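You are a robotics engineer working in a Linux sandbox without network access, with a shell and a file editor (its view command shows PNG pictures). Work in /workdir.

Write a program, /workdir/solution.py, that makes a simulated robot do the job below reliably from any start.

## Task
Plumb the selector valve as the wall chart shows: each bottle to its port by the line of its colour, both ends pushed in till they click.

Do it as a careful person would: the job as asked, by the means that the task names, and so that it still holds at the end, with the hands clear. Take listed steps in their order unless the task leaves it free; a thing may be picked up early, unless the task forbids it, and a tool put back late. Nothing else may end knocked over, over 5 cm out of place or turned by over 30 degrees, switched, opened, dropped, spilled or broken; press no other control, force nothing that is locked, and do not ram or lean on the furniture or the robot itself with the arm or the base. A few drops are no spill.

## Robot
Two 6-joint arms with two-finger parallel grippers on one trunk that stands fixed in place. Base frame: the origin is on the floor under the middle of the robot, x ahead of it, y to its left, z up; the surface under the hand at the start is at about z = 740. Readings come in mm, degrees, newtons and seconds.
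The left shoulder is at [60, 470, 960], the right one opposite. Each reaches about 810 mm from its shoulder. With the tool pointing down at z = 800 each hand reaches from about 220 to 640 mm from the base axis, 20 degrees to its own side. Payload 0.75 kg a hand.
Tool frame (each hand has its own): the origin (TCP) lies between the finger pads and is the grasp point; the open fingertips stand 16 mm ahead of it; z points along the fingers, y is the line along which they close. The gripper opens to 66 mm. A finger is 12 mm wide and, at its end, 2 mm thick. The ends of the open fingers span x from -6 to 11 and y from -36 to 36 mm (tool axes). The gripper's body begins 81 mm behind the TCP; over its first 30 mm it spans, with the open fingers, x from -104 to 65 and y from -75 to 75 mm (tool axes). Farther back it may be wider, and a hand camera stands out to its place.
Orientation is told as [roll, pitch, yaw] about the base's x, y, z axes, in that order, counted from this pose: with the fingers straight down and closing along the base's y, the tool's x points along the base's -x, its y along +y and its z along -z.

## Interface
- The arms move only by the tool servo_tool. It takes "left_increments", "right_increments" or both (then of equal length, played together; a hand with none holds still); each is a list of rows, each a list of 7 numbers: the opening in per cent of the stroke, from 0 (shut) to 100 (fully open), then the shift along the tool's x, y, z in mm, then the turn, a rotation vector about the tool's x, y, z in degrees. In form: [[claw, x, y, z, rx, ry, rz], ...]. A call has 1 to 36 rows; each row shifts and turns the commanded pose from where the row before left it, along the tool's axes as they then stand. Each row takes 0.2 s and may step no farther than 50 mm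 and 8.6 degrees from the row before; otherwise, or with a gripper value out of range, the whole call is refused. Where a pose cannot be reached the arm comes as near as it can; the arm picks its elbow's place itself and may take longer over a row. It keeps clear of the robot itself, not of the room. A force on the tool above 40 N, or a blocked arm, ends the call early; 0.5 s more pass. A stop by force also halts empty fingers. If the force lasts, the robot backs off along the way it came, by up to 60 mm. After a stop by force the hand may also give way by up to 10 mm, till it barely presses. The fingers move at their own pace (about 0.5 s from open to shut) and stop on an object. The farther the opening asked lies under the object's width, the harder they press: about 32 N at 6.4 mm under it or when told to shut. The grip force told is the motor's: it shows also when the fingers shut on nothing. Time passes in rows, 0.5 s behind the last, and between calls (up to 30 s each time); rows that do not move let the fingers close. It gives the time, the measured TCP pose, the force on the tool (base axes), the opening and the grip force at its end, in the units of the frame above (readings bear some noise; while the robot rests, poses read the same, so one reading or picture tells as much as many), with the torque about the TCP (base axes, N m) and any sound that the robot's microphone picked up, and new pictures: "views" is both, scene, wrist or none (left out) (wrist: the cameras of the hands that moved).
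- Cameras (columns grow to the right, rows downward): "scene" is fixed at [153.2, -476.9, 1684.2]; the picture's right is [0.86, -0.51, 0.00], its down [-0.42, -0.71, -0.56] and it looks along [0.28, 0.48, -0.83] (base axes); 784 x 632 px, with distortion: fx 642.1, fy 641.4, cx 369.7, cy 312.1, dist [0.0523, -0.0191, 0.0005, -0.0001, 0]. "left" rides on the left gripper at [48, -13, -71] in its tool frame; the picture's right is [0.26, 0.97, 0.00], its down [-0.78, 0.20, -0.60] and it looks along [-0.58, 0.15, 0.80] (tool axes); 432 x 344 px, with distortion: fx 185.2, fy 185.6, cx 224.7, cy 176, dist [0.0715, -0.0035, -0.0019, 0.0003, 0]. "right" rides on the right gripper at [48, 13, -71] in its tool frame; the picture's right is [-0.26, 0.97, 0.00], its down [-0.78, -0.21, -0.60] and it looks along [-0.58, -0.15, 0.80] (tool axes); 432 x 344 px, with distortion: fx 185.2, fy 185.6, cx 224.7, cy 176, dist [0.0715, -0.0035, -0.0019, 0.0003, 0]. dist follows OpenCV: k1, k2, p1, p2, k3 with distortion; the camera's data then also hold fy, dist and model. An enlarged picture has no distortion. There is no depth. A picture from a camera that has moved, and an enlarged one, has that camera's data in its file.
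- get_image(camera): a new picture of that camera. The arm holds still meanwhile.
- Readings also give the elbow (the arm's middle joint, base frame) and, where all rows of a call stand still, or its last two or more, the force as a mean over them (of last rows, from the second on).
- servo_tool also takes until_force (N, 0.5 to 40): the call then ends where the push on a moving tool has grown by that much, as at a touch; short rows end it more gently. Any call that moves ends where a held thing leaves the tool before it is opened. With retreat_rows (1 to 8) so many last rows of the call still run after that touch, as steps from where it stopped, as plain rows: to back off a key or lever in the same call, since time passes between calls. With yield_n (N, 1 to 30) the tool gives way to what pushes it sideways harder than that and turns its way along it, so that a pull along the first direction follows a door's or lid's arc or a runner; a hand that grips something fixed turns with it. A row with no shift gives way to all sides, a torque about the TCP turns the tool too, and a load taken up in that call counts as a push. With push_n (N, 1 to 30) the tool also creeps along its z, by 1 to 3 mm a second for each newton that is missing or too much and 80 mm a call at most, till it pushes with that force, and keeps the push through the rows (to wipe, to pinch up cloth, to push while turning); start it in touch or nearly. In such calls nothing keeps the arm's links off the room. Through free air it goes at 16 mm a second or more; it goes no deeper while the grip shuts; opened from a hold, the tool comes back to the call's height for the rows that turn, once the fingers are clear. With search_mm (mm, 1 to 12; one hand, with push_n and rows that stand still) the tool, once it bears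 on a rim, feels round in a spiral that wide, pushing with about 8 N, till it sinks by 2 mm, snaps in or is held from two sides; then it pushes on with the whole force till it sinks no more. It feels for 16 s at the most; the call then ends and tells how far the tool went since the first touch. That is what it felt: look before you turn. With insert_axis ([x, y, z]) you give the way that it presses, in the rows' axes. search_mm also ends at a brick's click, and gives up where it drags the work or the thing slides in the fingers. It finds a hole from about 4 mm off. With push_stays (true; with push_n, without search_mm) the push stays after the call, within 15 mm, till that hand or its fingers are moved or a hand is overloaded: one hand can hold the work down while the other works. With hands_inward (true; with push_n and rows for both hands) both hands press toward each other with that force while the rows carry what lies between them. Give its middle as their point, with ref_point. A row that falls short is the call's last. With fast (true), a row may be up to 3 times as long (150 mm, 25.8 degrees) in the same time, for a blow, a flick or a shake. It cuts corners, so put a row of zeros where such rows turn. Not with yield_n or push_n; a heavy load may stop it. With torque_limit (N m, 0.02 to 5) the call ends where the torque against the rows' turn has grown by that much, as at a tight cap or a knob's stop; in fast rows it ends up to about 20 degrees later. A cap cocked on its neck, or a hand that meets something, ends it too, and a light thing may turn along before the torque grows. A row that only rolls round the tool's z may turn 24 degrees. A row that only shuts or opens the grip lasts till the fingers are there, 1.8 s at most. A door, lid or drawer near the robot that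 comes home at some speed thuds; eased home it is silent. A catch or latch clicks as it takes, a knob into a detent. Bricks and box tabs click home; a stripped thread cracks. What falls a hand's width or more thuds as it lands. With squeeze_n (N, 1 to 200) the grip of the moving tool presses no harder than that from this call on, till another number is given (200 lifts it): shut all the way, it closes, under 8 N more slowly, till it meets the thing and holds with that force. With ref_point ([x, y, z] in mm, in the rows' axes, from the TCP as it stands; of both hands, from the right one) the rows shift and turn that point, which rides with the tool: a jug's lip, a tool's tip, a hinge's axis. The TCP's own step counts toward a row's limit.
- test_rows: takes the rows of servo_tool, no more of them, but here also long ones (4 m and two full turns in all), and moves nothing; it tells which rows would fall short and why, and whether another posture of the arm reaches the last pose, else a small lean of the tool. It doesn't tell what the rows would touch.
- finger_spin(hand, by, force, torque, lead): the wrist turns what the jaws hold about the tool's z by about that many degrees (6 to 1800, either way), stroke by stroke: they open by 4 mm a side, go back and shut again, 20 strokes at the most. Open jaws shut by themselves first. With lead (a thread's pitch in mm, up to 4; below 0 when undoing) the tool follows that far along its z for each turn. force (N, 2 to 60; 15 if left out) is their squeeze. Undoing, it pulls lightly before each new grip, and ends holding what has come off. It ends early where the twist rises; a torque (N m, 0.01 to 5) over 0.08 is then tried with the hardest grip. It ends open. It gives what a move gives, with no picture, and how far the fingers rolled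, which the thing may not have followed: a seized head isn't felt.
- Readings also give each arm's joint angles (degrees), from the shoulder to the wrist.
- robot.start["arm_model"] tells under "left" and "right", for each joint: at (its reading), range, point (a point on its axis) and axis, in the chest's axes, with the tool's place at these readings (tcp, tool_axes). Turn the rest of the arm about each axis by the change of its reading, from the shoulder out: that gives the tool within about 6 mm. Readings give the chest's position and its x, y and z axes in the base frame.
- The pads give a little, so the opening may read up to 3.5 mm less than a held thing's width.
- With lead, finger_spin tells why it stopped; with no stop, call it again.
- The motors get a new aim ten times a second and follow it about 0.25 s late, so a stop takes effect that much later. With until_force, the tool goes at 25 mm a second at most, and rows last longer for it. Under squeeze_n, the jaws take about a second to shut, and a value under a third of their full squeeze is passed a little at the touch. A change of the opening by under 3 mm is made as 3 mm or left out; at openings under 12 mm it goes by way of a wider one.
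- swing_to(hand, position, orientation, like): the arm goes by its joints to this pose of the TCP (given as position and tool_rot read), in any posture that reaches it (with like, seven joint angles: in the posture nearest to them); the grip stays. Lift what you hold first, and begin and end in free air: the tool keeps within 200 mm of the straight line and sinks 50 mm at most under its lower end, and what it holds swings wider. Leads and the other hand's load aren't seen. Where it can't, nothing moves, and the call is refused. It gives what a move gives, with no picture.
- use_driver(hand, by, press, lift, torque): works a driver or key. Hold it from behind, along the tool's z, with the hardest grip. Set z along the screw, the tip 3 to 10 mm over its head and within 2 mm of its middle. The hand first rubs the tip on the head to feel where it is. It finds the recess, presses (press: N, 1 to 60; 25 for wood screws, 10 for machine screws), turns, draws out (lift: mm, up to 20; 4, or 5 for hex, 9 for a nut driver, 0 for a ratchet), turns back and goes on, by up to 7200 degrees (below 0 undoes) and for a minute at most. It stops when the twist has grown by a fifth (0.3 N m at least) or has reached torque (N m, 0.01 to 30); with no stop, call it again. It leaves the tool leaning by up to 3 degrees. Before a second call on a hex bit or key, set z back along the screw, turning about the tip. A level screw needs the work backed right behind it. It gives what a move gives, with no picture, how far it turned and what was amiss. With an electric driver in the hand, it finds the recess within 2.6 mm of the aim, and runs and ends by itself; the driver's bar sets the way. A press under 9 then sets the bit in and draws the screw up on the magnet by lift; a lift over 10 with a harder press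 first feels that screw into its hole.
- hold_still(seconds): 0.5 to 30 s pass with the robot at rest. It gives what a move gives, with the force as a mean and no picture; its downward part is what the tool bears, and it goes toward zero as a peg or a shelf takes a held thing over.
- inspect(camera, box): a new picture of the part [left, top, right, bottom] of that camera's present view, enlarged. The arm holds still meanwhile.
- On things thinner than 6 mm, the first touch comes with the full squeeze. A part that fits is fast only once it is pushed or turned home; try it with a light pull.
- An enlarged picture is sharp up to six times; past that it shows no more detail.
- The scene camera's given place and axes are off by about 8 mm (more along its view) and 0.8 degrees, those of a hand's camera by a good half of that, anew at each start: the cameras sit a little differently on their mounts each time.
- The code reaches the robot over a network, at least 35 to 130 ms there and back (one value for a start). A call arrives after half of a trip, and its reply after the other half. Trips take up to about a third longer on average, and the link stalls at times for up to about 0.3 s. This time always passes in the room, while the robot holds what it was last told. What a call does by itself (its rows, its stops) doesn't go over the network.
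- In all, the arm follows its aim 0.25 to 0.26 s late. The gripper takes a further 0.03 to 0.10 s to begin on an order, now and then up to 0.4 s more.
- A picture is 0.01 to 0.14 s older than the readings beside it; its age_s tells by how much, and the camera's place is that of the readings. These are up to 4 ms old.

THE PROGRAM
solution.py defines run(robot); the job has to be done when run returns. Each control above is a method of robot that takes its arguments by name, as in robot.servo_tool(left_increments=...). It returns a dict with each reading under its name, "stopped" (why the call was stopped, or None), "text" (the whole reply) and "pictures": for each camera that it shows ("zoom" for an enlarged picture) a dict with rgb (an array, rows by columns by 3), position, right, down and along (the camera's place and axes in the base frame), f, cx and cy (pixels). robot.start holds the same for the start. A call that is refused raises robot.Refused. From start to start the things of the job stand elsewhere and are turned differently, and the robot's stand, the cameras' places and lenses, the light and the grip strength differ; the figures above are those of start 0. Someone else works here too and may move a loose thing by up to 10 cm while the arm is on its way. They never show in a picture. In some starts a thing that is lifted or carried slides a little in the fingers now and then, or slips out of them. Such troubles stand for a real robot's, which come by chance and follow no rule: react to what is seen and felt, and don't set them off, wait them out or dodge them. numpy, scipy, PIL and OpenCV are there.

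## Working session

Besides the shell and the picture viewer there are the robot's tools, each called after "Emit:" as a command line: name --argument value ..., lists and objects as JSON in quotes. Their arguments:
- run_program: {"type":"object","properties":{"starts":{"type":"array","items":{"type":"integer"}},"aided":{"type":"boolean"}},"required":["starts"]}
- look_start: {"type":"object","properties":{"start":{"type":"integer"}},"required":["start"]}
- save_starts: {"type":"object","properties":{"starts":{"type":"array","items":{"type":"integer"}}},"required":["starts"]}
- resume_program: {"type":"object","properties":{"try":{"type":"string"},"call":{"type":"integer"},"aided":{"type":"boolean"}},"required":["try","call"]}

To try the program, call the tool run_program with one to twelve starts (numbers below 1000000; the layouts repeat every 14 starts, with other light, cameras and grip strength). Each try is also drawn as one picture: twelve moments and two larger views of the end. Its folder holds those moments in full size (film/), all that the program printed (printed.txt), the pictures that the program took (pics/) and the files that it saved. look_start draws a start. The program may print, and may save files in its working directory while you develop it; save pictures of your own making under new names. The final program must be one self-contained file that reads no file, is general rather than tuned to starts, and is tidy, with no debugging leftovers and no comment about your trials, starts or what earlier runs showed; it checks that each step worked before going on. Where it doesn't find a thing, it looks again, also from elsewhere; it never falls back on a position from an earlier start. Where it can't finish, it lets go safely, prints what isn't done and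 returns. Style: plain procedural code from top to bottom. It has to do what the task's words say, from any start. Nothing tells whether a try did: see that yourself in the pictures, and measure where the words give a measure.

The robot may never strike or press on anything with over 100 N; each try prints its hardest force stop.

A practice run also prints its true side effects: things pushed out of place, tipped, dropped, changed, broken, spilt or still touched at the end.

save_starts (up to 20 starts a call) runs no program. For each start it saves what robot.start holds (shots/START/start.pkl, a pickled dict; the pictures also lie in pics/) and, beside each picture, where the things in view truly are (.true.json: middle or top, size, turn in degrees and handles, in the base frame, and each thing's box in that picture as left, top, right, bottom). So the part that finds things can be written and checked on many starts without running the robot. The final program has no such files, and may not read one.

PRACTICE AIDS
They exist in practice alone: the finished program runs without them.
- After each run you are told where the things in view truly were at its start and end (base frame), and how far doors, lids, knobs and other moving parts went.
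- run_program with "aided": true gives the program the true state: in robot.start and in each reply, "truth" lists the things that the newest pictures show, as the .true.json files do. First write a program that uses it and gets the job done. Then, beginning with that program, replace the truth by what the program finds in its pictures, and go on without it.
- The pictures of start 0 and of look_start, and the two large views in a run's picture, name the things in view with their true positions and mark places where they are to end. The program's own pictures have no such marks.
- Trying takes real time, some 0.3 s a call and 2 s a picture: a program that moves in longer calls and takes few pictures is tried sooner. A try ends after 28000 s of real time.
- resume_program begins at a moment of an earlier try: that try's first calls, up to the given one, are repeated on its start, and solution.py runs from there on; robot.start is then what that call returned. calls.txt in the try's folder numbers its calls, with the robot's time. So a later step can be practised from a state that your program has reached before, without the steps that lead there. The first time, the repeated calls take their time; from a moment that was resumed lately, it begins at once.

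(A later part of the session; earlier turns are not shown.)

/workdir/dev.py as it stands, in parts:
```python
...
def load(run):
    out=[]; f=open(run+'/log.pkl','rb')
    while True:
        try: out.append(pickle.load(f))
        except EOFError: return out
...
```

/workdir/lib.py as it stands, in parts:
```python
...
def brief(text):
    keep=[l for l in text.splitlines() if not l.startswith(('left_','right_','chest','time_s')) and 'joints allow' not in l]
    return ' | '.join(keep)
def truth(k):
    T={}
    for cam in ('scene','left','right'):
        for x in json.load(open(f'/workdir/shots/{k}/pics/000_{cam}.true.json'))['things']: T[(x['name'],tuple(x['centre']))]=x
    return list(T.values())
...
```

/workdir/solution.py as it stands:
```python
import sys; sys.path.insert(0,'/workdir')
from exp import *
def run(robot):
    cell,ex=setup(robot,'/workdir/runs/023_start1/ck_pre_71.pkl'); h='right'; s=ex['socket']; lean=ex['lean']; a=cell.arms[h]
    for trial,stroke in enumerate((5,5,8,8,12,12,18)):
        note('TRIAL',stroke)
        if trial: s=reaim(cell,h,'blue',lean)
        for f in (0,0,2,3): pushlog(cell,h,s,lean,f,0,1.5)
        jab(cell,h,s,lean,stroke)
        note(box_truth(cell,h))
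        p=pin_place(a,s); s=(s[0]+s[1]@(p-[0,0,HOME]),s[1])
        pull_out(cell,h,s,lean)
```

```bash
cd /workdir && cat src/d_move.py
```

```text
# ---------------------------------------------------------------- moving

def steps_needed(start, end, step):
    return int(np.ceil(max(np.linalg.norm(end[0] - start[0]) / step,
                           np.linalg.norm(turn_vector(end[1] @ start[1].T)) / min(5.5, step / 2), 1)))


def between(start, end, count):
    """Evenly spaced poses that lead straight from one pose to another."""
    rotation = turn_vector(end[1] @ start[1].T)
    return [(start[0] + (end[0] - start[0]) * share, turn(rotation * share) @ start[1])
            for share in np.arange(1, count + 1) / count]


def drive(cell, commands, **options):
    """Send commanded poses for one or both hands as rows; gives the last reply."""
    for first in range(0, max(map(len, commands.values())), 36):
        rows = {}
        for hand, poses in commands.items():
            arm = cell.arms[hand]
            rows[hand + "_increments"] = []
            for pose in poses[first:first + 36]:
                shift, axes = chain(inverse(arm.aim), pose)
                rows[hand + "_increments"].append([float(value) for value in (arm.claw, *shift, *turn_vector(axes))])
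                arm.aim = pose[0], Rotation.from_matrix(pose[1]).as_matrix()
        reply = cell.robot.servo_tool(**rows, **options)
        for arm in cell.arms.values():
            take_reading(arm, reply)
        if reply["stopped"] or "out of reach" in reply["text"]:
            for hand in commands:
                cell.arms[hand].aim = forward(cell.arms[hand], cell.arms[hand].angles)[0]
            break
    return reply


def lag_of(arm):
    """How far each joint trails its command."""
    commanded = solve(arm, arm.aim, arm.angles)
    return np.zeros(6) if commanded is None else commanded - arm.angles


def play_at(arm, angles):
    """How far the joints trail when turning down and up; the shoulder trails the more the farther it is lowered."""
    return arm.play - np.outer([0.022, 0.0], [0, angles[1], 0, 0, 0, 0])


def commands_for(arm, poses):
    """Commands that lead the tool through these poses although each joint trails, and the joints' last steps."""
    angles, commands = arm.angles, []
    lag = np.clip(lag_of(arm), *(play_at(arm, angles) + [[-0.6], [0.6]]))
    for pose in poses:
        wanted = solve(arm, pose, angles + arm.errors[:6])
        if wanted is None:
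            raise Trouble(f"the {arm.hand} hand cannot reach {np.round(pose[0])}")
        change, angles = wanted - arm.errors[:6] - angles, wanted - arm.errors[:6]
        down, up = play_at(arm, angles)
        needed = np.where(change > 0, np.maximum(lag, up), np.minimum(lag, down))
        lag = lag + np.clip(np.abs(change) * len(poses) / [0.08, 0.12, 0.12, 0.25, 0.25, 0.4], 0, 1) ** 2 * (needed - lag)
        commands.append(forward(arm, angles + lag)[0])
    return commands, change


def move(cell, goals, step=25.0):
    """Move one or both hands straight to their goals, and learn from it how far the joints trail."""
    arms = [cell.arms[hand] for hand in goals]
    count = max(steps_needed(tool_pose(arm), goals[arm.hand], step) for arm in arms)
    plans = {arm.hand: commands_for(arm, between(tool_pose(arm), goals[arm.hand], count)) for arm in arms}
    reply = drive(cell, {hand: commands + 2 * commands[-1:] for hand, (commands, _) in plans.items()})
    if reply["stopped"]:
        raise Trouble(f"a move was stopped: {reply['stopped']}")
    for arm in arms:
        change, surplus = plans[arm.hand][1], lag_of(arm) - play_at(arm, arm.angles)
        learnt = arm.play + 0.25 * surplus * [change < -0.15, change > 0.15]
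        arm.play = np.clip(learnt, PLAY - 0.6, PLAY + 0.6)
    return reply


def swing_to(cell, hand, pose):
    """Go to a pose by the joints, after which the arm's command is known exactly."""
    arm = cell.arms[hand]
    arm.aim = commands_for(arm, [pose])[0][0]
    like = np.insert(solve(arm, arm.aim, arm.angles), 2, 0.0)
    orientation = Rotation.from_matrix(arm.aim[1] @ TOOL_DOWN).as_euler("xyz", degrees=True)
    reply = cell.robot.swing_to(hand=hand, position=arm.aim[0].tolist(), orientation=orientation.tolist(), like=like.tolist())
    for arm in cell.arms.values():
        take_reading(arm, reply)


def miss(pose, goal):
    """How far a pose is from a goal, in mm and in degrees."""
    return np.linalg.norm(goal[0] - pose[0]), np.linalg.norm(turn_vector(goal[1] @ pose[1].T))


def settle(cell, hand, goal, within, step=15.0):
    """Bring a hand to a pose, correcting by its readings."""
    for _ in range(6):
        distance, angle = miss(tool_pose(cell.arms[hand]), goal)
        if distance < within and angle < 0.5 + 0.5 * within:
            return
        move(cell, {hand: goal}, step)


def pressing(arm, pose, force):
    """The command for a pose close by, with each joint wound up by its share of a force on the work."""
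    wanted = solve(arm, pose, arm.angles + arm.errors[:6])
    if wanted is None:
        raise Trouble(f"the {arm.hand} hand cannot reach {np.round(pose[0])}")
    wind_up = np.degrees(force @ forward(arm, wanted)[1][:3]) / 1000 / STIFFNESS
    wanted = wanted - arm.errors[:6]
    down, up = play_at(arm, wanted)
    way = np.clip((wanted - arm.angles) / [0.04, 0.04, 0.06, 0.1, 0.1, 0.2], -1, 1)
    return forward(arm, wanted + (up + down) / 2 + way * (up - down) / 2 + wind_up)[0]


def press(cell, hand, pose, force):
    arm = cell.arms[hand]
    command = pressing(arm, pose, force)
    return drive(cell, {hand: between(arm.aim, command, max(2, steps_needed(arm.aim, command, 15))) + [command]})


def set_claw(cell, hand, claw):
    arm = cell.arms[hand]
    arm.claw = claw
    return drive(cell, {hand: [arm.aim] * 4})


def clearance(cell, points):
    """How far the nearest of these points is from the station and the valve."""
    least = np.inf
    for hand, face in cell.faces.items():
        local = placed(inverse(face), points)
        for low, high in FACES[FACE_OF[hand]]["boxes"]:
            beyond = np.maximum(low - local, local - high)
            least = min(least, (np.linalg.norm(np.maximum(beyond, 0), axis=1) + np.minimum(beyond.max(1), 0)).min())
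    return least


def freedom(arm, pose):
    """How many degrees the joints keep from their limits at a pose; below zero where it is out of reach."""
    angles = solve(arm, pose, [45, 35, 80, 0, 60, 45 + SIDE[arm.hand] * heading(-pose[1][:, 0])])
    if angles is None:
        return -90.0
    angles = angles - arm.errors[:6]
    return min((angles - arm.limits[:, 0]).min(), (arm.limits[:, 1] - angles).min(), angles[2] - 15, 2 * (angles[4] - 10))


def ease(cell, hand, pose):
    """The lesser of a pose's clearance in mm and its joints' freedom in degrees."""
    return min(clearance(cell, placed(pose, HULL)), freedom(cell.arms[hand], pose))


def route(cell, hand, goal):
    """Poses by which a hand gets to a goal clear of the station and the valve."""
    start = tool_pose(cell.arms[hand])
    needed = min(20.0, *(clearance(cell, placed(pose, HULL)) - 2 for pose in (start, goal)))
    for back in (0, 30, 60, 100):
        away = np.array([-back, 0.0, 0.5 * back])
        stops = [(start[0] + away, start[1]), (goal[0] + away, goal[1]), goal] if back else [goal]
        poses = [pose for a, b in zip([start] + stops, stops) for pose in between(a, b, steps_needed(a, b, 20))]
        if all(clearance(cell, placed(pose, HULL)) > needed and freedom(cell.arms[hand], pose) > 0 for pose in poses):
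            return stops
    raise Trouble(f"the {hand} hand has no clear way to {np.round(goal[0])}")


def travel(cell, hand, goal):
    for pose in route(cell, hand, goal):
        move(cell, {hand: pose})


# ---------------------------------------------------------------- looking

def snap(cell, camera):
    return make_view(cell, camera, cell.robot.get_image(camera=camera)["pictures"][camera])


def zoom(cell, camera, points, margin=8.0):
    """An enlarged view of these points, with so many mm round them."""
    whole = SimpleNamespace(**vars(cell.lenses[camera]))
    if camera in HANDS:
        arm = cell.arms[camera]
        whole.pose = eye_pose(arm, arm.angles, arm.errors)
    pixels = project(whole, points)
    size = np.array(whole.image.shape[1::-1], float)
    pad = margin * pixels_per_mm(whole, np.mean(points, axis=0))
    low, high = np.clip(pixels.min(0) - pad, 0, size), np.clip(pixels.max(0) + pad, 0, size)
    half = size / 2 * np.clip(((high - low) / size).max(), 1 / 6, 1)
    middle = np.clip((low + high) / 2, half, size - half)
    box = [int(round(value)) for value in (*(middle - half), *(middle + half))]
    return make_view(cell, camera, cell.robot.inspect(camera=camera, box=box)["pictures"]["zoom"])


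def new_cell(robot):
    """All that is known of the robot and its work."""
    pictures = robot.start["pictures"]
    cell = SimpleNamespace(robot=robot, arms={hand: new_arm(robot.start, hand) for hand in HANDS},
                           white={camera: white_point(picture) for camera, picture in pictures.items()},
                           faces={}, names={"right": [1, 2, 3, 4, 5]}, ports={}, seated=set())
    cell.lenses = {camera: make_view(cell, camera, picture) for camera, picture in pictures.items()}
    return cell
```

```bash
cd /workdir && cat src/f_job.py
```

```text
def check_face(cell, hand):
    """See from where the hand is that its face still stands as known, or where it stands now.  Tells whether it was seen."""
    kind, names, known = FACE_OF[hand], cell.names[hand], cell.faces[hand]
    view = face_view(cell, hand, known, 12)
    near, far = (fit_face(view, kind, names, known, spread) for spread in (FACE_KNOWN, FACE_MOVED))
    note("   face", hand, [fit and (len(fit[1]), chain(inverse(known), fit[0])[0], round(turn_vector(fit[0][1] @ known[1].T)[2], 1)) for fit in (near, far)])
    if not near and not far:
        for _, guess in face_guesses(snap(cell, hand), kind, names)[:3]:
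            guess = np.r_[guess[0][:2], known[0][2]], guess[1]
            far = far or fit_face(face_view(cell, hand, guess, 22), kind, names, guess, FACE_MOVED)
    if far and (not near or len(far[1]) >= len(near[1]) and np.any(miss(far[0], known) > np.array([5.0, 2.5]))):
        cell.faces[hand] = far[0][0], face_axes(heading(-far[0][1][:, 2]))
        note("   FACE MOVED", cell.faces[hand][0])
        return cell.faces[hand]
    return near and (near[0][0], known[1])


# ---------------------------------------------------------------- picking a plug up

LYING_SPREAD = np.array([8, 4, 4, 2, 3, 3, 7.0])
HELD_SPREAD = np.array([2, 2.5, 0.7, 2.5, 2, 12, 1.5])
SEATED_SPREAD = np.array([1.5, 3, 1.5, 1.5, 10, 2, 2])
GOOD_FIT = 1.5
SCANS = ((330, 200, 900, 80, -5), (300, 130, 930, 10, -5), (400, 250, 930, 80, -15), (270, 250, 930, 40, -15),
         (300, 20, 930, -20, -10), (300, 200, 900, 0, 5))


def other(hand):
    return HANDS[1 - HANDS.index(hand)]


def lying_level(cell, hand):
    return cell.faces[hand][0][2] - SOCKET_HEIGHT + PLUG_RADIUS - 2


def scan_pose(hand, scan=SCANS[0]):
    x, y, z, yaw, tilt = scan
    return np.array([x, y * SIDE[hand], z], float), tool_axes(yaw * SIDE[hand], tilt)


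def refit(cell, hand, colour, plug, spread):
    """Look closely at a plug whose pose is roughly known; gives its pose and how well that fits."""
    return best_fit(zoom(cell, hand, placed(plug, PLUG_BOX), 2 + 1.5 * spread[1]), colour, [plug, plug], spread)


def lying_guesses(cell, hand, view, colour):
    """Where plugs of a colour seem to lie on the table, this hand's end first."""
    guesses = [guess for guess in plug_guesses(view, colour, lying_level(cell, hand)) if clearance(cell, [guess[0]]) > 4]
    return sorted(guesses[:3], key=lambda guess: -SIDE[hand] * guess[0][1])


def far_to_near(cell):
    """The colours in the order in which no line has to be carried over a loose one."""
    ahead = {colour: [] for colour in HUES}
    for hand in HANDS:
        travel(cell, hand, scan_pose(hand))
        view = snap(cell, hand)
        for colour in HUES:
            ahead[colour] += [guess[0][0] for guess in lying_guesses(cell, hand, view, colour)[:1]]
    note("ahead", ahead)
    return sorted(HUES, key=lambda colour: -np.mean(ahead[colour] or [0.0]))


def find_plug(cell, hand, colour):
    """The pose of a loose plug on the table that is this hand's to take."""
    partner = cell.arms[other(hand)]
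    both_loose = partner.held is None and (partner.hand, colour) not in cell.seated
    for scan in SCANS:
        if partner.held and np.linalg.norm(scan_pose(hand, scan)[0] - tool_pose(partner)[0]) < 260:
            continue
        travel(cell, hand, scan_pose(hand, scan))
        for guess in lying_guesses(cell, hand, snap(cell, hand), colour):
            if both_loose and SIDE[hand] * guess[0][1] < -40:
                continue
            plug, quality = refit(cell, hand, colour, guess, LYING_SPREAD * [2, 1.5, 1.5, 2, 1, 1, 2])
            note("   seen", hand, colour, plug[0], round(heading(plug[1][:, 0])), round(quality, 2), round(lying_level(cell, hand), 1))
            if quality > GOOD_FIT and abs(plug[0][2] - lying_level(cell, hand)) < 18:
                return plug
    raise Trouble(f"the {hand} hand finds no loose {colour} plug")


def grip_pose(plug, style, up=0.0):
    """Where the tool takes a lying plug, or waits so many mm above that; style is (tilt, lean, skew)."""
    tilt, lean, skew = style
    yaw = heading(plug[1][:, 0])
    axes = tool_axes(yaw + skew, tilt, lean)
    tip = [-6.0 - 0.4 * max(up - 12, 0), 0.0, up - 5.5 + 13 * abs(np.sin(np.radians(lean)))]
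    return plug[0] + turn([0, 0, yaw]) @ tip - axes @ TIP, axes


def grip_style(cell, hand, plug):
    """The plainest way to take a plug that leaves the arm enough room, or None."""
    def room(style):
        return min(ease(cell, hand, grip_pose(plug, style, up)) for up in (0, 55))

    styles = sorted(product((30, 38, 46), (0, -10, 10, -18, 18), (0, -10, 10, -18, 18)),
                    key=lambda style: 0.5 * style[0] + abs(style[1]) + 0.7 * abs(style[2]))
    for needed in (10, 6, 3):
        for style in styles:
            if room(style) > needed:
                return style
    return None


def gripping(arm):
    return arm.claw == 0 and 10.0 < arm.gap < 14.5


def pick_up(cell, hand, colour):
    """Find this hand's end of a line and shut the fingers on its plug."""
    arm, partner = cell.arms[hand], cell.arms[other(hand)]
    arm.claw = 100.0
    plug = find_plug(cell, hand, colour)
    if partner.held and np.linalg.norm(plug[0] - tool_pose(partner)[0]) < 280:
        raise Trouble(f"the {colour} plugs lie too close together for both hands")
    style = grip_style(cell, hand, plug)
    note("   style", style)
    if style is None:
        raise Trouble(f"the {hand} hand has no room to take the {colour} plug")
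    arm.claw = 50.0
    travel(cell, hand, grip_pose(plug, style, 55))
    for up, claw, within in ((12, 50.0, 2.5), (0, 36.0, 1.3), (None, 0.0, None)):
        before = plug
        plug, quality = refit(cell, hand, colour, plug, LYING_SPREAD * (1.0 if claw else 0.5))
        note("   plug", up, plug[0], turn_vector(turn([0, 0, -heading(plug[1][:, 0])]) @ plug[1]), round(quality, 2))
        if quality < GOOD_FIT:
            raise Trouble(f"the {colour} plug is not where it lay")
        arm.claw = claw
        if claw:
            settle(cell, hand, grip_pose(plug, style, up), within)
    arm.held = chain(inverse(tool_pose(arm)), plug)[0] * [1, 0, 1], turn([0, style[0] - 180, 0])
    set_claw(cell, hand, 0.0)
    note("   gap", arm.gap, arm.held[0])
    if not gripping(arm):
        raise Trouble(f"the {hand} hand did not get the {colour} plug")


def check_hold(cell, hand, colour):
    """See how the plug sits in the fingers now."""
    arm = cell.arms[hand]
    for spread in (HELD_SPREAD, 2 * HELD_SPREAD):
        if not gripping(arm):
            break
        plug, quality = refit(cell, hand, colour, chain(tool_pose(arm), arm.held), spread)
        note("   held", hand, chain(inverse(tool_pose(arm)), plug)[0], turn_vector(chain(inverse(tool_pose(arm)), plug)[1]), round(quality, 2), arm.gap)
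        if quality > GOOD_FIT:
            arm.held = chain(inverse(tool_pose(arm)), plug)
            return
    raise Trouble(f"the {hand} hand has lost hold of the {colour} plug")


def lift(cell, hands):
    """Raise the held plugs, drawing them back along their line so that it stays slack."""
    goals = {}
    for hand in hands:
        arm = cell.arms[hand]
        position, axes = tool_pose(arm)
        goals[hand] = position + 60 * UP - 25 * (axes @ arm.held[1])[:, 0], axes
    move(cell, goals, 12)


# ---------------------------------------------------------------- pushing a plug in

def socket_index(cell, hand, colour):
    return cell.names[hand].index(colour if hand == "left" else cell.ports[colour])


def socket_of(cell, hand, colour, face=None):
    """The frame of the socket for this hand's end of a line."""
    face = face or cell.faces[hand]
    return placed(face, socket_place(FACE_OF[hand], socket_index(cell, hand, colour))), face[1]


def plug_at(socket, lean, place):
    """The pose of a plug that points square at a socket, with its pin's end at a place in the socket's frame."""
    return placed(socket, np.add(place, [0, 0, PIN_END])), turn([0, 0, heading(-socket[1][:, 2])]) @ turn([lean, 0, 0])


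def socket_pose(arm, socket, lean, place):
    return chain(plug_at(socket, lean, place), inverse(arm.held))


def pin_place(arm, socket):
    return placed(chain(inverse(socket), chain(tool_pose(arm), arm.held)), [PIN_END, 0, 0])


def socket_lean(cell, hand, socket):
    """How far the hand leans sideways to work at a socket with the most ease."""
    arm = cell.arms[hand]

    def room(lean):
        home, over = (socket_pose(arm, socket, lean, place) for place in ((0, 0, HOME), LOOKOUT))
        return min(freedom(arm, home), freedom(arm, over), 5 + clearance(cell, placed(home, HULL[HULL[:, 2] < -30])))

    lean = max((-SIDE[hand] * lean for lean in range(-10, 46, 5)), key=lambda lean: min(room(lean), 20.0) - 0.3 * abs(lean))
    note("   lean", lean, round(room(lean)), solve(arm, socket_pose(arm, socket, lean, (0, 0, HOME)), arm.angles))
    if room(lean) < 2:
        raise Trouble(f"the {hand} hand has no room at its socket")
    return lean


LOOKOUT = (0, 100, 45)


def carry(cell, hands, colour):
    """Bring the first hand's plug over its socket, and the other end to where it is out of the way with the line slack."""
    goals = {}
    for hand in hands:
        arm, socket = cell.arms[hand], socket_of(cell, hand, colour)
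        if not goals:
            goals[hand] = socket_pose(arm, socket, socket_lean(cell, hand, socket), LOOKOUT)
            continue
        poses = [socket_pose(arm, socket, 0.0, (right, 70, out)) for right in range(-160, 260, 20) for out in (80, 130)]
        goals[hand] = min(poses, key=lambda pose: abs(np.linalg.norm(pose[0] - goals[hands[0]][0]) - 330) + 10 * max(20 - ease(cell, hand, pose), 0))
    move(cell, goals, 15)


def aiming_place(arm):
    """Where the pin waits in front of a socket so that the camera sees the hole over the plug."""
    out = 16.0
    sight = placed(inverse(arm.held), arm.mount[0] + arm.camera_shift) - [PLUG_HALF, 0, PLUG_RADIUS]
    hidden_up_to = PLUG_RADIUS + (out + PIN_END - PLUG_HALF) * sight[2] / sight[0]
    return 0.0, min(0.0, -6.0 - hidden_up_to), out


def aim_at_hole(cell, hand, socket):
    """The socket's frame, shifted across the line of sight to where its hole is seen; or None."""
    view = zoom(cell, hand, [socket[0]], 15)
    holes = find_sockets(*flatten(view, socket, (-12, 12), (-12, 12), 4.0), FACE_OF[hand], 4.0, close=True)
    note("   hole", [(round(float(q), 2), p) for q, p in holes])
    if not holes:
        return None
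    shift = socket[1][:, :2] @ holes[0][1]
    sight = unit(socket[0] + shift - view.pose[0])
    return socket[0] + shift - sight * (shift @ sight), socket[1]


def push_home(cell, hand, socket, lean):
    """Push the pin straight in with a rising force, and tell whether it went home."""
    arm, inward = cell.arms[hand], -socket[1][:, 2]
    force, clicked = 0.0, False
    while force < 18 and not clicked:
        before = pin_place(arm, socket)
        reply = press(cell, hand, socket_pose(arm, socket, lean, (0, 0, before[2] - 2)), force * inward)
        pin = pin_place(arm, socket)
        note("   push", force, pin, arm.force @ socket[1], reply["stopped"], reply.get("heard"))
        clicked = "snap" in str(reply.get("heard"))
        if reply["stopped"] or np.hypot(*pin[:2]) > 4 or pin[2] < HOME - 5:
            break
        if pin[2] < 1.5 or before[2] - pin[2] < 0.7:
            force += 1.5
    pin = pin_place(arm, socket)
    press(cell, hand, socket_pose(arm, socket, lean, pin), np.zeros(3))
    if not clicked and pin[2] > HOME + 2:
        return False
    reply = press(cell, hand, socket_pose(arm, socket, lean, pin + [0, 0, 1]), -4.0 * inward)
    note("   pull", pin_place(arm, socket), reply.get("heard"))
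    fast = pin_place(arm, socket)[2] < pin[2] + 2 and "pop" not in str(reply.get("heard"))
    press(cell, hand, socket_pose(arm, socket, lean, pin_place(arm, socket)), np.zeros(3))
    return fast


def let_go(cell, hand):
    """Open the fingers a little and raise them off the plug."""
    arm = cell.arms[hand]
    set_claw(cell, hand, 36.0)
    arm.held = None
    position, axes = tool_pose(arm)
    back = turn([0, 0, heading(-axes[:, 0])]) @ [-1.0, 0.0, 0.0]
    move(cell, {hand: (position - 25 * axes[:, 2], axes)}, 10)
    arm.claw = 100.0
    move(cell, {hand: (position + 80 * UP + 40 * back, axes)}, 15)


def is_seated(cell, hand, colour, socket, lean):
    """Whether a plug is seen to stand home in its socket."""
    home = plug_at(socket, lean, (0, 0, HOME))
    plug, quality = refit(cell, hand, colour, home, SEATED_SPREAD)
    offset = chain(inverse(home), plug)[0]
    note("   seated?", hand, colour, offset, turn_vector(home[1].T @ plug[1]), round(quality, 2))
    return quality > GOOD_FIT and offset[0] > -3.0 and np.hypot(*offset[1:]) < 5


def plug_in(cell, hand, colour):
    """Push the held plug into its socket, let go and check that it stays."""
    arm = cell.arms[hand]
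    face = check_face(cell, hand) or cell.faces[hand]
    socket = socket_of(cell, hand, colour, face)
    for attempt in range(4):
        check_hold(cell, hand, colour)
        lean = socket_lean(cell, hand, socket)
        if attempt == 0:
            move(cell, {hand: socket_pose(arm, socket, lean, (0, 30, 24))}, 15)
        move(cell, {hand: socket_pose(arm, socket, lean, aiming_place(arm))}, 8)
        check_hold(cell, hand, colour)
        socket = aim_at_hole(cell, hand, socket) or socket
        for out in (8, 3):
            move(cell, {hand: socket_pose(arm, socket, lean, (0, 0, out))}, 4)
        if push_home(cell, hand, socket, lean):
            let_go(cell, hand)
            face = check_face(cell, hand) or cell.faces[hand]
            if not is_seated(cell, hand, colour, socket_of(cell, hand, colour, face), lean):
                note("   NOT SEATED")
            cell.seated.add((hand, colour))
            return
        move(cell, {hand: socket_pose(arm, socket, lean, (0, 0, 14))}, 6)
    raise Trouble(f"the {colour} plug does not click into the {FACE_OF[hand]}")


# ---------------------------------------------------------------- the job

def plumb(cell, colour):
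    hands = [hand for hand in HANDS if (hand, colour) not in cell.seated]
    for hand in hands:
        note(colour, "pick", hand)
        pick_up(cell, hand, colour)
    lift(cell, hands)
    for hand in hands:
        check_hold(cell, hand, colour)
    while hands:
        note(colour, "insert", hands[0])
        carry(cell, hands, colour)
        hand = hands.pop(0)
        plug_in(cell, hand, colour)
        travel(cell, hand, scan_pose(hand))


def prepare(cell):
    for hand in HANDS:
        swing_to(cell, hand, rest_pose(hand))
    cell.ports = read_chart(cell)
    note(cell.ports)
    for hand in HANDS:
        find_fingertips(cell, hand)
        survey(cell, hand)
        note(hand, len(cell.arms[hand].sightings), cell.arms[hand].errors, cell.faces[hand][0], heading(-cell.faces[hand][1][:, 2]))
        travel(cell, hand, rest_pose(hand))
```

```bash
cd /workdir && cat dev.py pk.py mont.py; cat runs/022_start0/solution.py; ls runs/022_start0 runs/022_start0/film; tail -n 60 runs/022_start0/out.txt
```

```text
import numpy as np, cv2, os, sys, pickle, time
from scipy.spatial.transform import Rotation as Rot
R0 = np.diag([-1.0, 1.0, -1.0])
def rpy(a): return Rot.from_euler('xyz', a, degrees=True).as_matrix() @ R0
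def pose(r, h): return np.array(r[h+'_position']), rpy(r[h+'_tool_rot'])
def rows_to(p0,Ra,p1,Rb,claw,step=25,ang=6):
    rv = Rot.from_matrix(Ra.T@Rb).as_rotvec(degrees=True)
    n = int(max(1,np.ceil(np.linalg.norm(p1-p0)/step),np.ceil(np.linalg.norm(rv)/ang)))
    rows=[]; R=Ra
    for i in range(n):
        rows.append([claw,*(R.T@(p1-p0)/n),*(rv/n)])
        R=R@Rot.from_rotvec(rv/n,degrees=True).as_matrix()
    return [[float(x) for x in r] for r in rows]
class Rec:
    """records every call and reply"""
    def __init__(s,robot):
        s._r=robot; s.start=robot.start; s.Refused=robot.Refused; s.n=0
        s.f=open('log.pkl','wb'); s._put('start',{},robot.start)
    def _put(s,name,kw,r):
        r2=dict(r); r2['pictures']={c:{k:v for k,v in p.items() if k!='rgb'} for c,p in r.get('pictures',{}).items()}
        pickle.dump((name,kw,r2),s.f); s.f.flush()
    def __getattr__(s,name):
        f=getattr(s._r,name)
        def g(**kw):
            r=f(**kw); s.n+=1; s._put(name,kw,r); return r
        return g
def load(run):
    out=[]; f=open(run+'/log.pkl','rb')
    while True:
        try: out.append(pickle.load(f))
        except EOFError: return out
def getpic(run,log,i,cam=None):
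    ps=log[i][2]['pictures']; cam=cam or list(ps)[0]
    p=dict(ps[cam]); p['rgb']=cv2.imread(f'{run}/pics/{i:03d}_{cam}.png')[:,:,::-1].copy(); return p
import glob
def pics_of(run):
    """all pictures of a run in order: list of (call index, camera, picture dict, reply)"""
    log=load(run); files=sorted(glob.glob(run+'/pics/*.png')); out=[]
    groups={}
    for f in files: groups.setdefault(os.path.basename(f)[:3],[]).append(f)
    keys=sorted(groups); k=0
    for i,(name,kw,r) in enumerate(log):
        if 'left_position' in r: last=r
        if not r['pictures']: continue
        for cam,p in r['pictures'].items():
            p=dict(p); p['file']=f'{run}/pics/{keys[k]}_{cam}.png'
            out.append((i,cam,p,last))
        k+=1
    return out
def rgb(p):
    p['rgb']=cv2.imread(p['file'])[:,:,::-1].copy(); return p
def logto(path='out.txt'):
    f=open(path,'w')
    def L(*a): print(*a,file=f,flush=True)
    return L
# usage: pk.py RUN COLS WIDTH call...   montage of the pictures taken by those calls
import sys,subprocess,glob,os
sys.path.insert(0,'/workdir')
from dev import pics_of
run=glob.glob(f'/workdir/runs/{sys.argv[1]}*')[0]
P={}
for i,cam,p,r in pics_of(run): P.setdefault(i,[]).append(p['file'])
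files=[]
for a in sys.argv[4:]:
    lo,hi=(a.split('-')+[a])[:2] if '-' in a else (a,a)
    for i in range(int(lo),int(hi)+1):
        files+=P.get(i,[])
print([os.path.basename(f) for f in files])
if os.path.exists('/workdir/view/m.png'): os.remove('/workdir/view/m.png')
subprocess.run(['python3','/workdir/mont.py',sys.argv[2],sys.argv[3],*files])
import sys, cv2, numpy as np
def mont(files, out, cols=3, size=(520,414), rot=False):
    ims=[]
    for f in files:
        im=cv2.imread(f) if isinstance(f,str) else f
        if rot and im.shape[1]<500: im=im[::-1,::-1].copy()
        s=min(size[0]/im.shape[1],size[1]/im.shape[0])
        im=cv2.resize(im,None,fx=s,fy=s,interpolation=cv2.INTER_AREA if s<1 else cv2.INTER_CUBIC)
        c=np.zeros((size[1],size[0],3),np.uint8); c[:im.shape[0],:im.shape[1]]=im[:size[1],:size[0]]
        if isinstance(f,str): cv2.putText(c,f.split('/')[-1][:-4],(4,16),0,0.5,(0,255,255),1)
        ims.append(c)
    while len(ims)%cols: ims.append(np.zeros_like(ims[0]))
    cv2.imwrite(out,np.vstack([np.hstack(ims[i:i+cols]) for i in range(0,len(ims),cols)]))
def scatter(x,y,title='',size=(330,330)):
    im=np.full((size[1],size[0],3),255,np.uint8); x=np.asarray(x); y=np.asarray(y)
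    lo=np.array([x.min(),y.min()]); hi=np.array([x.max(),y.max()]); sp=np.maximum(hi-lo,1e-6)
    P=lambda a,b:(int(15+(a-lo[0])/sp[0]*(size[0]-30)),int(size[1]-15-(b-lo[1])/sp[1]*(size[1]-45)))
    cv2.line(im,P(lo[0],0),P(hi[0],0),(180,180,180)); cv2.line(im,P(0,lo[1]),P(0,hi[1]),(180,180,180))
    for a,b in zip(x,y): cv2.circle(im,P(a,b),2,(200,0,0),-1)
    cv2.putText(im,f'{title} x[{lo[0]:.1f},{hi[0]:.1f}] y[{lo[1]:.2f},{hi[1]:.2f}]',(3,14),0,0.42,(0,0,0),1)
    return im
if __name__=='__main__':
    cols=int(sys.argv[1]); w=int(sys.argv[2])
    mont(sys.argv[3:],'/workdir/view/m.png',cols,(w,int(w*0.8)),rot=True)
import sys; sys.path.insert(0,'/workdir')
from lib import *
import traceback
def run(robot):
    robot=begin(robot); cell=new_cell(robot)
    try:
        prepare(cell); order=far_to_near(cell); checkpoint(cell,'ready',order=order)
        for colour in order:
            plumb(cell,colour); snap(cell,'scene'); checkpoint(cell,colour,order=order)
    except Exception:
        note(traceback.format_exc()); snap(cell,'scene')
runs/022_start0:
calls.txt
ck_blue_124.pkl
ck_purple_294.pkl
ck_ready_42.pkl
ck_red_371.pkl
ck_yellow_208.pkl
film
film.png
log.pkl
out.txt
pics
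printed.txt
solution.py

runs/022_start0/film:
00_0s.png
01_20s.png
02_56s.png
03_78s.png
04_104s.png
05_132s.png
06_183s.png
07_228s.png
08_273s.png
09_340s.png
10_447s.png
11_476s.png
311    plug 0 [ 283.4  -261.63  756.15] [-0.17  0.67  0.  ] 1.71
315    plug None [ 283.7  -261.61  756.2 ] [ 0.02  0.39 -0.  ] 1.72
316    gap 12.2 [ 0.61 -0.   14.77]
318    held left [ 0.71  0.33 13.44] [  -0.67 -150.73   -0.68] 1.75 12.2
319    held right [ 0.25  0.9  14.44] [  -0.55 -150.36   -0.2 ] 1.71 12.2
319 red insert left
319    lean -0.0 25 [ 48.26  34.91  96.92 -39.53  48.31 102.46]
321    face left [(4, array([ 2.56, -1.08, -4.19]), np.float64(1.9)), (5, array([ 2.54, -1.16, -4.23]), np.float64(2.1))]
321    FACE MOVED [511.51 106.89 784.34]
322    held left [ 0.53  0.7  13.75] [  -0.61 -150.71   -0.34] 1.77 12.2
322    lean -0.0 25 [ 48.44  35.95  95.12 -38.83  49.79 103.77]
325    held left [ 0.65  0.35 13.93] [  -1.08 -150.71    0.09] 1.74 12.2
326    hole [(0.97, array([ 0.56, -1.22]))]
329    push 0.0 [0.08 0.73 2.56] [-7.85  2.2   3.21] None None
330    push 1.5 [0.36 0.52 2.39] [-8.81  4.5   7.27] None None
331    push 3.0 [0.45 0.43 2.22] [-2.67  4.    7.23] None None
332    push 4.5 [0.29 0.47 1.06] [-2.9   4.6   5.83] None None
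333    push 6.0 [ 0.35  0.63 -0.37] [-9.57  3.5  10.18] None None
334    push 7.5 [ 0.51  0.45 -2.06] [-7.47  4.8  11.16] None None
335    push 9.0 [ 0.46  0.42 -2.65] [-4.56  6.   13.3 ] None None
336    push 10.5 [ 0.8   0.14 -3.16] [-2.03  7.4  15.34] None None
337    push 12.0 [ 0.68  0.02 -7.3 ] [-2.11  0.8  12.87] None snap
339    pull [ 0.12 -0.09 -7.31] None
344    face left [(3, array([ 0.07, -0.15,  0.9 ]), np.float64(-0.4)), None]
345    seated? left red [1.92 0.08 1.29] [-0.06 -0.87  0.98] 1.71
346 red insert right
346    lean 0.0 25 [ 42.87  41.45  81.16 -28.42  35.61  54.71]
348    face right [(5, array([ 0.38, -0.47,  0.07]), np.float64(0.2)), (5, array([ 0.4 , -0.46,  0.09]), np.float64(0.3))]
349    held right [ 0.55  0.11 14.77] [   0.65 -154.2    -0.55] 1.76 12.2
349    lean 0.0 22 [ 41.93  42.47  77.7  -21.26  39.59  46.8 ]
352    held right [ 0.66  0.09 14.32] [   0.83 -154.29   -1.05] 1.73 12.2
353    hole [(0.97, array([-0.76, -0.54]))]
356    push 0.0 [-0.89 -0.5   1.32] [3.05 1.4  5.22] None None
357    push 1.5 [ 0.18 -0.72 -0.02] [4.18 2.4  9.74] None None
358    push 3.0 [ 0.37 -0.18 -1.59] [ 4.42  3.   12.81] None None
359    push 4.5 [ 0.27 -0.02 -3.42] [ 6.18  3.9  16.52] None None
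360    push 6.0 [ 0.33 -0.1  -4.23] [ 5.9   5.3  19.01] None None
361    push 7.5 [ 0.42  0.21 -6.96] [ 5.46  1.5  14.59] None snap
363    pull [ 0.28  0.08 -5.15] None
368    face right [(4, array([ 0.28, -0.76,  0.06]), np.float64(-0.0)), (4, array([ 0.3 , -0.78,  0.04]), np.float64(-0.0))]
369    seated? right red [-2.67 -0.03  1.41] [ 0.68 -2.03  0.25] 1.72
371 green pick left
374    seen left green [240.22 250.69 747.63] 91 1.42 748.8
377    seen left green [243.24 251.03 751.18] 92 1.69 748.8
377    style (30, 0, 0)
379    plug 12 [242.22 244.89 749.41] [-1.11  0.52  0.01] 1.71
381    plug 0 [241.12 244.04 748.86] [-0.93  0.57  0.  ] 1.66
388    plug None [241.22 243.92 749.11] [-0.97  0.52  0.  ] 1.65
389    gap 0.0 [ 9.23  0.   25.59]
389 Traceback (most recent call last):
  File "solution.py", line 9, in run
    plumb(cell,colour); snap(cell,'scene'); checkpoint(cell,colour,order=order)
    ~~~~~^^^^^^^^^^^^^
  File "/workdir/src/f_job.py", line 317, in plumb
    pick_up(cell, hand, colour)
    ~~~~~~~^^^^^^^^^^^^^^^^^^^^
  File "/workdir/src/f_job.py", line 136, in pick_up
    raise Trouble(f"the {hand} hand did not get the {colour} plug")
lib.Trouble: the left hand did not get the green plug
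```

View /workdir/start0/pics/000_scene.png

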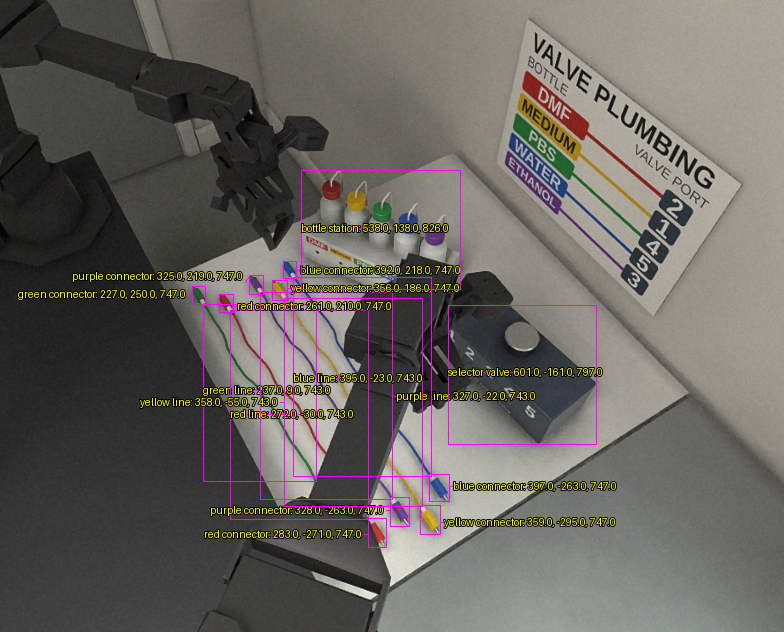

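```bash
cd /workdir && ls shots && cat > u1.py <<'E'
from lib import *
for k in range(14):
    T=truth(k)
    print(k,[(t['name'][:5],t['centre'][:2],t['yaw']) for t in T if 'station' in t['name'] or 'valve' in t['name']])
    for side in (1,-1):
        print('    ',[(t['name'][:3],*map(int,t['centre'][:2]),int(t['yaw'])) for t in sorted(T,key=lambda t:t['centre'][0]) if 'conn' in t['name'] and t['centre'][1]*side>0])
E
python3 u1.py
```

```text
0
1
10
11
12
13
2
3
4
5
6
7
8
9
0 [('bottl', [538.0, 138.0], -62.0), ('selec', [601.0, -161.0], -83.0)]
     [('gre', 227, 250, -2), ('red', 261, 210, -10), ('pur', 325, 219, -7), ('yel', 356, 186, -7), ('blu', 392, 218, -5)]
     [('red', 283, -271, -3), ('pur', 328, -263, -4), ('yel', 359, -295, -6), ('blu', 397, -263, -6)]
1 [('bottl', [544.0, 148.0], -81.0)]
     [('gre', 222, 234, -4), ('red', 273, 276, -13), ('pur', 306, 281, -7), ('yel', 348, 201, -5), ('blu', 446, 229, -9)]
     [('gre', 225, -248, -8), ('red', 266, -205, -6), ('pur', 305, -200, -5), ('yel', 361, -280, -5), ('blu', 416, -252, -11)]
2 [('bottl', [588.0, 217.0], -91.0)]
     [('gre', 230, 304, -8), ('red', 267, 322, -10), ('pur', 325, 260, -15), ('yel', 364, 338, 0), ('blu', 437, 270, -170)]
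     [('gre', 202, -177, -11), ('red', 285, -160, -3), ('blu', 345, -165, -20), ('pur', 438, -186, -12), ('yel', 461, -133, 5)]
3 [('selec', [528.0, -65.0], -101.0)]
     [('gre', 225, 289, -7), ('red', 264, 323, -14), ('pur', 302, 347, -7), ('yel', 340, 316, -7), ('blu', 385, 352, -4)]
     [('gre', 200, -192, -11), ('red', 249, -159, -7), ('pur', 301, -134, -5), ('yel', 343, -165, -6), ('blu', 399, -130, -5)]
4 [('selec', [551.0, -169.0], -101.0), ('bottl', [580.0, 119.0], -99.0)]
     [('gre', 195, 217, -1), ('red', 279, 186, -12), ('pur', 324, 250, -15), ('yel', 362, 221, -8), ('blu', 460, 186, -11)]
     [('red', 252, -295, -7), ('pur', 264, -228, -10), ('yel', 354, -261, -7), ('blu', 418, -294, -12)]
5 [('selec', [561.0, -166.0], -97.0)]
     [('red', 261, 197, 5), ('gre', 269, 269, -3), ('pur', 365, 277, -6), ('yel', 414, 214, -3), ('blu', 428, 278, -5)]
     [('gre', 277, -213, -10), ('red', 332, -280, 7), ('pur', 377, -204, -3), ('yel', 406, -267, -1), ('blu', 420, -204, -6)]
6 [('bottl', [570.0, 72.0], -92.0)]
     [('gre', 258, 214, -10), ('red', 324, 138, -20), ('pur', 363, 176, -5), ('yel', 409, 181, -9), ('blu', 459, 139, -6)]
     [('gre', 258, -266, -4), ('red', 333, -337, 4), ('pur', 378, -306, -3), ('yel', 409, -301, -8), ('blu', 453, -343, -8)]
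7 [('bottl', [510.0, 236.0], -90.0)]
     [('gre', 232, 291, -4), ('red', 282, 353, -13), ('pur', 313, 315, -8), ('yel', 349, 312, -8), ('blu', 392, 325, -6)]
     [('gre', 235, -190, -8), ('red', 281, -129, -6), ('pur', 310, -166, -5), ('yel', 342, -169, -7), ('blu', 384, -157, -8)]
8 [('selec', [577.0, -76.0], -86.0)]
     [('gre', 233, 296, -4), ('red', 256, 367, -10), ('pur', 318, 282, -9), ('yel', 358, 353, -6), ('blu', 469, 380, -9)]
     [('gre', 238, -186, -8), ('red', 274, -115, -3), ('pur', 305, -199, -6), ('yel', 365, -128, -5), ('blu', 444, -101, -10)]
9 [('bottl', [568.0, 145.0], -79.0)]
     [('gre', 200, 205, 1), ('red', 265, 194, -10), ('pur', 296, 209, -4), ('yel', 359, 231, -9), ('blu', 452, 179, -13)]
     [('gre', 242, -275, -3), ('red', 287, -287, -3), ('pur', 326, -271, -1), ('yel', 359, -251, -8), ('blu', 392, -299, -14)]
10 [('selec', [552.0, -235.0], -112.0)]
     [('gre', 220, 139, -4), ('red', 285, 153, -15), ('pur', 329, 199, -7), ('yel', 359, 181, -9), ('blu', 394, 134, -6)]
     [('gre', 224, -342, -8), ('red', 263, -328, -8), ('pur', 330, -283, -5), ('yel', 359, -301, -8), ('blu', 388, -347, -8)]
11 [('selec', [612.0, -220.0], -87.0)]
     [('gre', 295, 146, 0), ('red', 372, 170, -12), ('pur', 415, 154, -6), ('yel', 443, 230, -4), ('blu', 489, 137, -4)]
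     [('gre', 328, -334, -4), ('red', 378, -312, -5), ('pur', 423, -328, -4), ('yel', 466, -251, -3), ('blu', 502, -345, -5)]
12 [('selec', [573.0, -75.0], -90.0)]
     [('gre', 249, 308, 1), ('red', 313, 295, -10), ('pur', 354, 347, -4), ('yel', 405, 314, -6), ('blu', 475, 377, -11)]
     [('gre', 291, -171, -3), ('red', 339, -186, -2), ('pur', 379, -134, -2), ('yel', 409, -168, -6), ('blu', 432, -102, -12)]
13 [('bottl', [492.0, 179.0], -93.0)]
     [('gre', 223, 293, -1), ('red', 285, 290, -13), ('pur', 329, 257, -8), ('yel', 359, 281, -9), ('blu', 398, 283, -5)]
     [('gre', 248, -188, -5), ('red', 282, -192, -6), ('pur', 324, -224, -5), ('yel', 359, -201, -8), ('blu', 398, -199, -7)]
```

View /workdir/runs/022_start0/film.png

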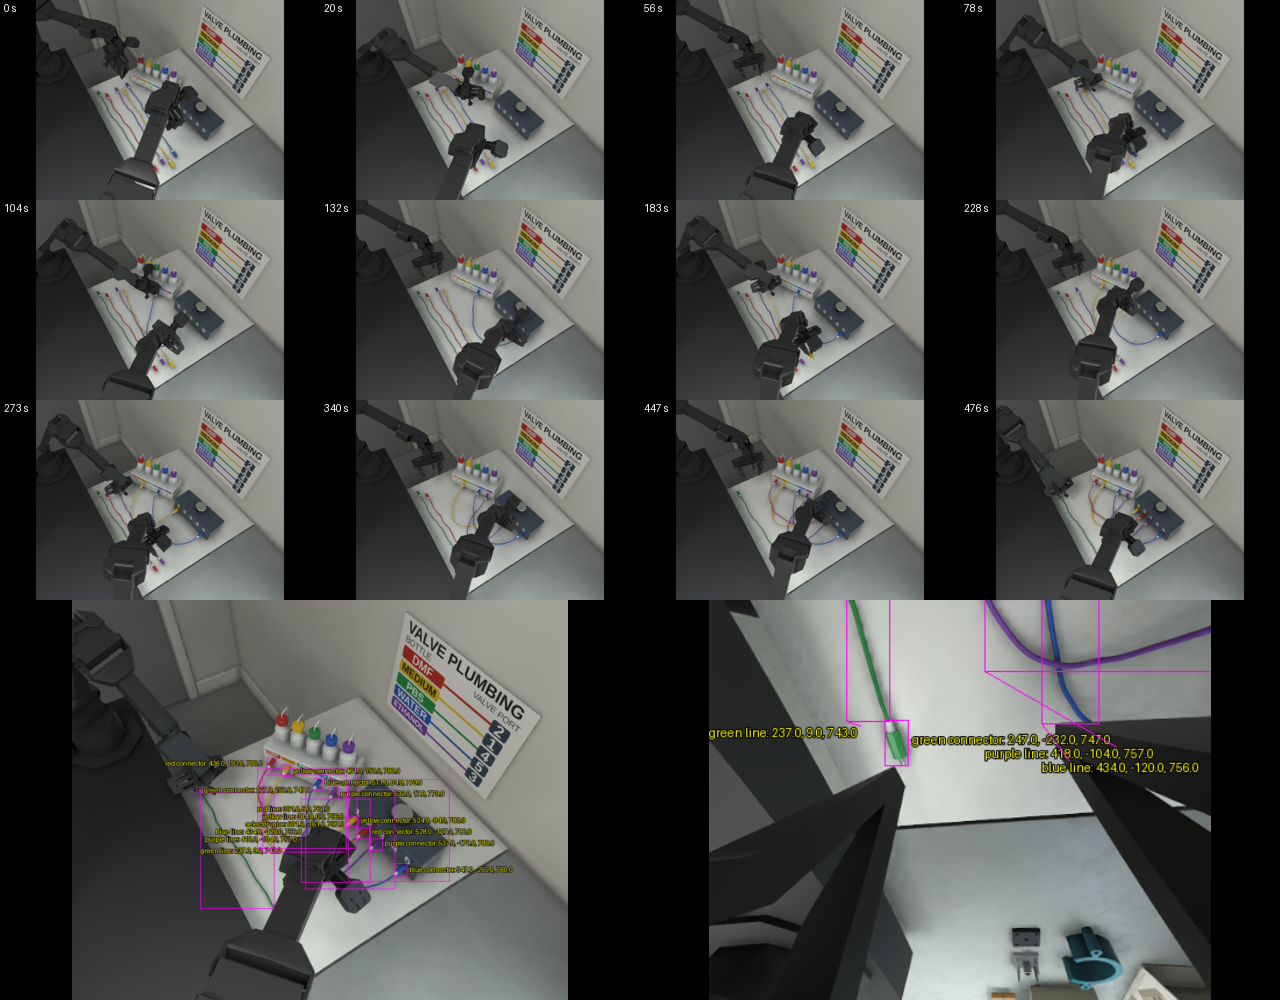

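```bash
cd /workdir && cat > u1.py <<'E'
from lib import *
L=load('runs/022_start0')
for i in range(380,390):
    n,kw,r=L[i]
    print(i,n,r.get('left_position'),r.get('left_contact_force'),brief(r['text'])[:200])
E
python3 u1.py; grep -n "hole\|seated\|lean\|face" runs/022_start0/out.txt | cut -c1-190 | head -70; python3 pk.py 022_start0 4 330 $(grep "hole" runs/022_start0/out.txt | cut -d' ' -f1)
```

```text
380 servo_tool [241.9, 250.2, 781.3] [0.8, -3.2, 7.8] 
381 inspect None None 2.75 times; it has an f, cx and cy of its own
382 servo_tool [242.0, 250.2, 781.1] [1.9, -4.4, 8.9] left hand out of reach, approached as far as the arm can: row 1 (row 1: the arm would meet the robot's body; short by 15.0 mm and 1.0 degrees)
383 servo_tool [242.0, 250.2, 781.2] [1.8, -4.2, 8.7] left hand out of reach, approached as far as the arm can: row 1 (row 1: the arm would meet the robot's body; short by 15.0 mm and 1.0 degrees)
384 servo_tool [242.0, 250.2, 781.2] [1.3, -3.9, 8.0] left hand out of reach, approached as far as the arm can: row 1 (row 1: the arm would meet the robot's body; short by 15.0 mm and 1.0 degrees)
385 servo_tool [242.0, 250.2, 781.2] [1.1, -3.4, 8.3] left hand out of reach, approached as far as the arm can: row 1 (row 1: the arm would meet the robot's body; short by 15.0 mm and 1.0 degrees)
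386 servo_tool [241.9, 250.3, 781.2] [2.1, -4.6, 7.4] left hand out of reach, approached as far as the arm can: row 1 (row 1: the arm would meet the robot's body; short by 15.0 mm and 1.0 degrees)
387 servo_tool [241.9, 250.3, 781.2] [1.5, -4.5, 8.3] left hand out of reach, approached as far as the arm can: row 1 (row 1: the arm would meet the robot's body; short by 15.0 mm and 1.0 degrees)
388 inspect None None 3.01 times; it has an f, cx and cy of its own
389 servo_tool [241.9, 250.3, 781.3] [2.3, -3.8, 8.6] 
22:70    lean -25.0 22 [ 49.76  47.17  76.06 -43.81  34.32 116.24]
23:72    face left [(8, array([-0.19, -1.37,  2.02]), np.float64(-0.0)), (8, array([-0.2 , -1.34,  2.05]), np.float64(-0.0))]
25:73    lean -25.0 23 [ 50.    47.5   75.68 -43.55  34.86 115.75]
27:77    hole [(0.96, array([ 0.29, -1.43]))]
40:97    face left [(5, array([-0.5 , -1.76,  2.17]), np.float64(-0.0)), (5, array([-0.5 , -1.74,  2.19]), np.float64(-0.0))]
41:98    seated? left blue [ 0.67 -0.81  1.4 ] [ 0.55 -0.97  0.35] 1.69
43:99    lean -10.0 22 [ 33.15  34.68  95.3  -41.7   32.89  54.05]
44:101    face right [(7, array([ 0.82, -2.12,  0.5 ]), np.float64(0.3)), (7, array([ 0.8 , -2.14,  0.48]), np.float64(0.4))]
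46:102    lean -10.0 20 [ 32.92  34.67  95.99 -42.49  31.4   54.9 ]
48:106    hole [(0.96, array([-0.47,  0.44]))]
56:121    face right [(3, array([ 0.93, -1.56,  1.01]), np.float64(0.2)), None]
57:122    seated? right blue [ 0.13 -0.12  1.29] [ 0.45 -2.55  0.79] 1.73
76:153    lean -0.0 28 [ 49.99  42.23  81.17 -34.79  56.91  98.05]
77:155    face left [(7, array([-0.28, -0.5 , -0.72]), np.float64(0.1)), (7, array([-0.31, -0.45, -0.68]), np.float64(0.1))]
79:156    lean -0.0 26 [ 49.71  41.9   81.86 -34.73  55.8   97.82]
81:160    hole [(0.93, array([ 0.27, -1.94]))]
95:181    face left [(6, array([-0.18, -1.16, -0.32]), np.float64(-0.1)), (6, array([-0.19, -1.17, -0.33]), np.float64(-0.1))]
96:182    seated? left yellow [ 0.96 -0.1   1.78] [-0.47 -0.28  0.47] 1.72
98:183    lean 5.0 23 [ 45.66  45.15  73.84 -23.73  38.06  54.64]
99:185    face right [(7, array([ 0.39, -0.16, -0.19]), np.float64(0.1)), (7, array([ 0.38, -0.14, -0.17]), np.float64(0.1))]
101:186    lean 5.0 23 [ 44.8   45.36  72.81 -19.39  38.71  50.35]
103:190    hole [(0.96, array([-0.58, -0.51]))]
111:205    face right [(5, array([ 0.07, -0.29,  0.13]), np.float64(0.0)), (5, array([ 0.1 , -0.33,  0.09]), np.float64(0.0))]
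112:206    seated? right yellow [-1.32  0.32  1.62] [ 1.13 -2.   -0.16] 1.75
130:234    lean -35.0 17 [ 50.61  52.9   68.54 -52.12  28.32 127.67]
131:236    face left [None, None]
133:240    lean -35.0 18 [ 50.53  52.5   70.06 -55.69  26.54 131.57]
135:244    hole []
150:266    face left [None, None]
151:268    seated? left purple [-2.59 -1.99 -2.19] [-1.37 -4.32  1.56] 1.62
153:269    lean -5.0 24 [ 39.97  39.68  84.71 -31.48  36.91  52.5 ]
154:271    face right [(7, array([ 0.66, -0.93,  0.37]), np.float64(0.1)), (7, array([ 0.66, -0.93,  0.38]), np.float64(0.2))]
156:272    lean -5.0 24 [ 39.92  39.82  84.68 -31.52  36.68  52.  ]
158:276    hole [(0.95, array([-0.6 , -0.47]))]
166:291    face right [(4, array([ 0.54, -1.01,  0.51]), np.float64(0.2)), (4, array([ 0.54, -1.  ,  0.53]), np.float64(0.3))]
167:292    seated? right purple [ 0.21 -0.11  1.99] [ 0.02 -1.61  0.24] 1.7
185:319    lean -0.0 25 [ 48.26  34.91  96.92 -39.53  48.31 102.46]
186:321    face left [(4, array([ 2.56, -1.08, -4.19]), np.float64(1.9)), (5, array([ 2.54, -1.16, -4.23]), np.float64(2.1))]
189:322    lean -0.0 25 [ 48.44  35.95  95.12 -38.83  49.79 103.77]
191:326    hole [(0.97, array([ 0.56, -1.22]))]
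202:344    face left [(3, array([ 0.07, -0.15,  0.9 ]), np.float64(-0.4)), None]
203:345    seated? left red [1.92 0.08 1.29] [-0.06 -0.87  0.98] 1.71
205:346    lean 0.0 25 [ 42.87  41.45  81.16 -28.42  35.61  54.71]
206:348    face right [(5, array([ 0.38, -0.47,  0.07]), np.float64(0.2)), (5, array([ 0.4 , -0.46,  0.09]), np.float64(0.3))]
208:349    lean 0.0 22 [ 41.93  42.47  77.7  -21.26  39.59  46.8 ]
210:353    hole [(0.97, array([-0.76, -0.54]))]
218:368    face right [(4, array([ 0.28, -0.76,  0.06]), np.float64(-0.0)), (4, array([ 0.3 , -0.78,  0.04]), np.float64(-0.0))]
219:369    seated? right red [-2.67 -0.03  1.41] [ 0.68 -2.03  0.25] 1.72
['091_zoom.png', '126_zoom.png', '187_zoom.png', '220_zoom.png', '278_zoom.png', '312_zoom.png', '365_zoom.png', '394_zoom.png']
```

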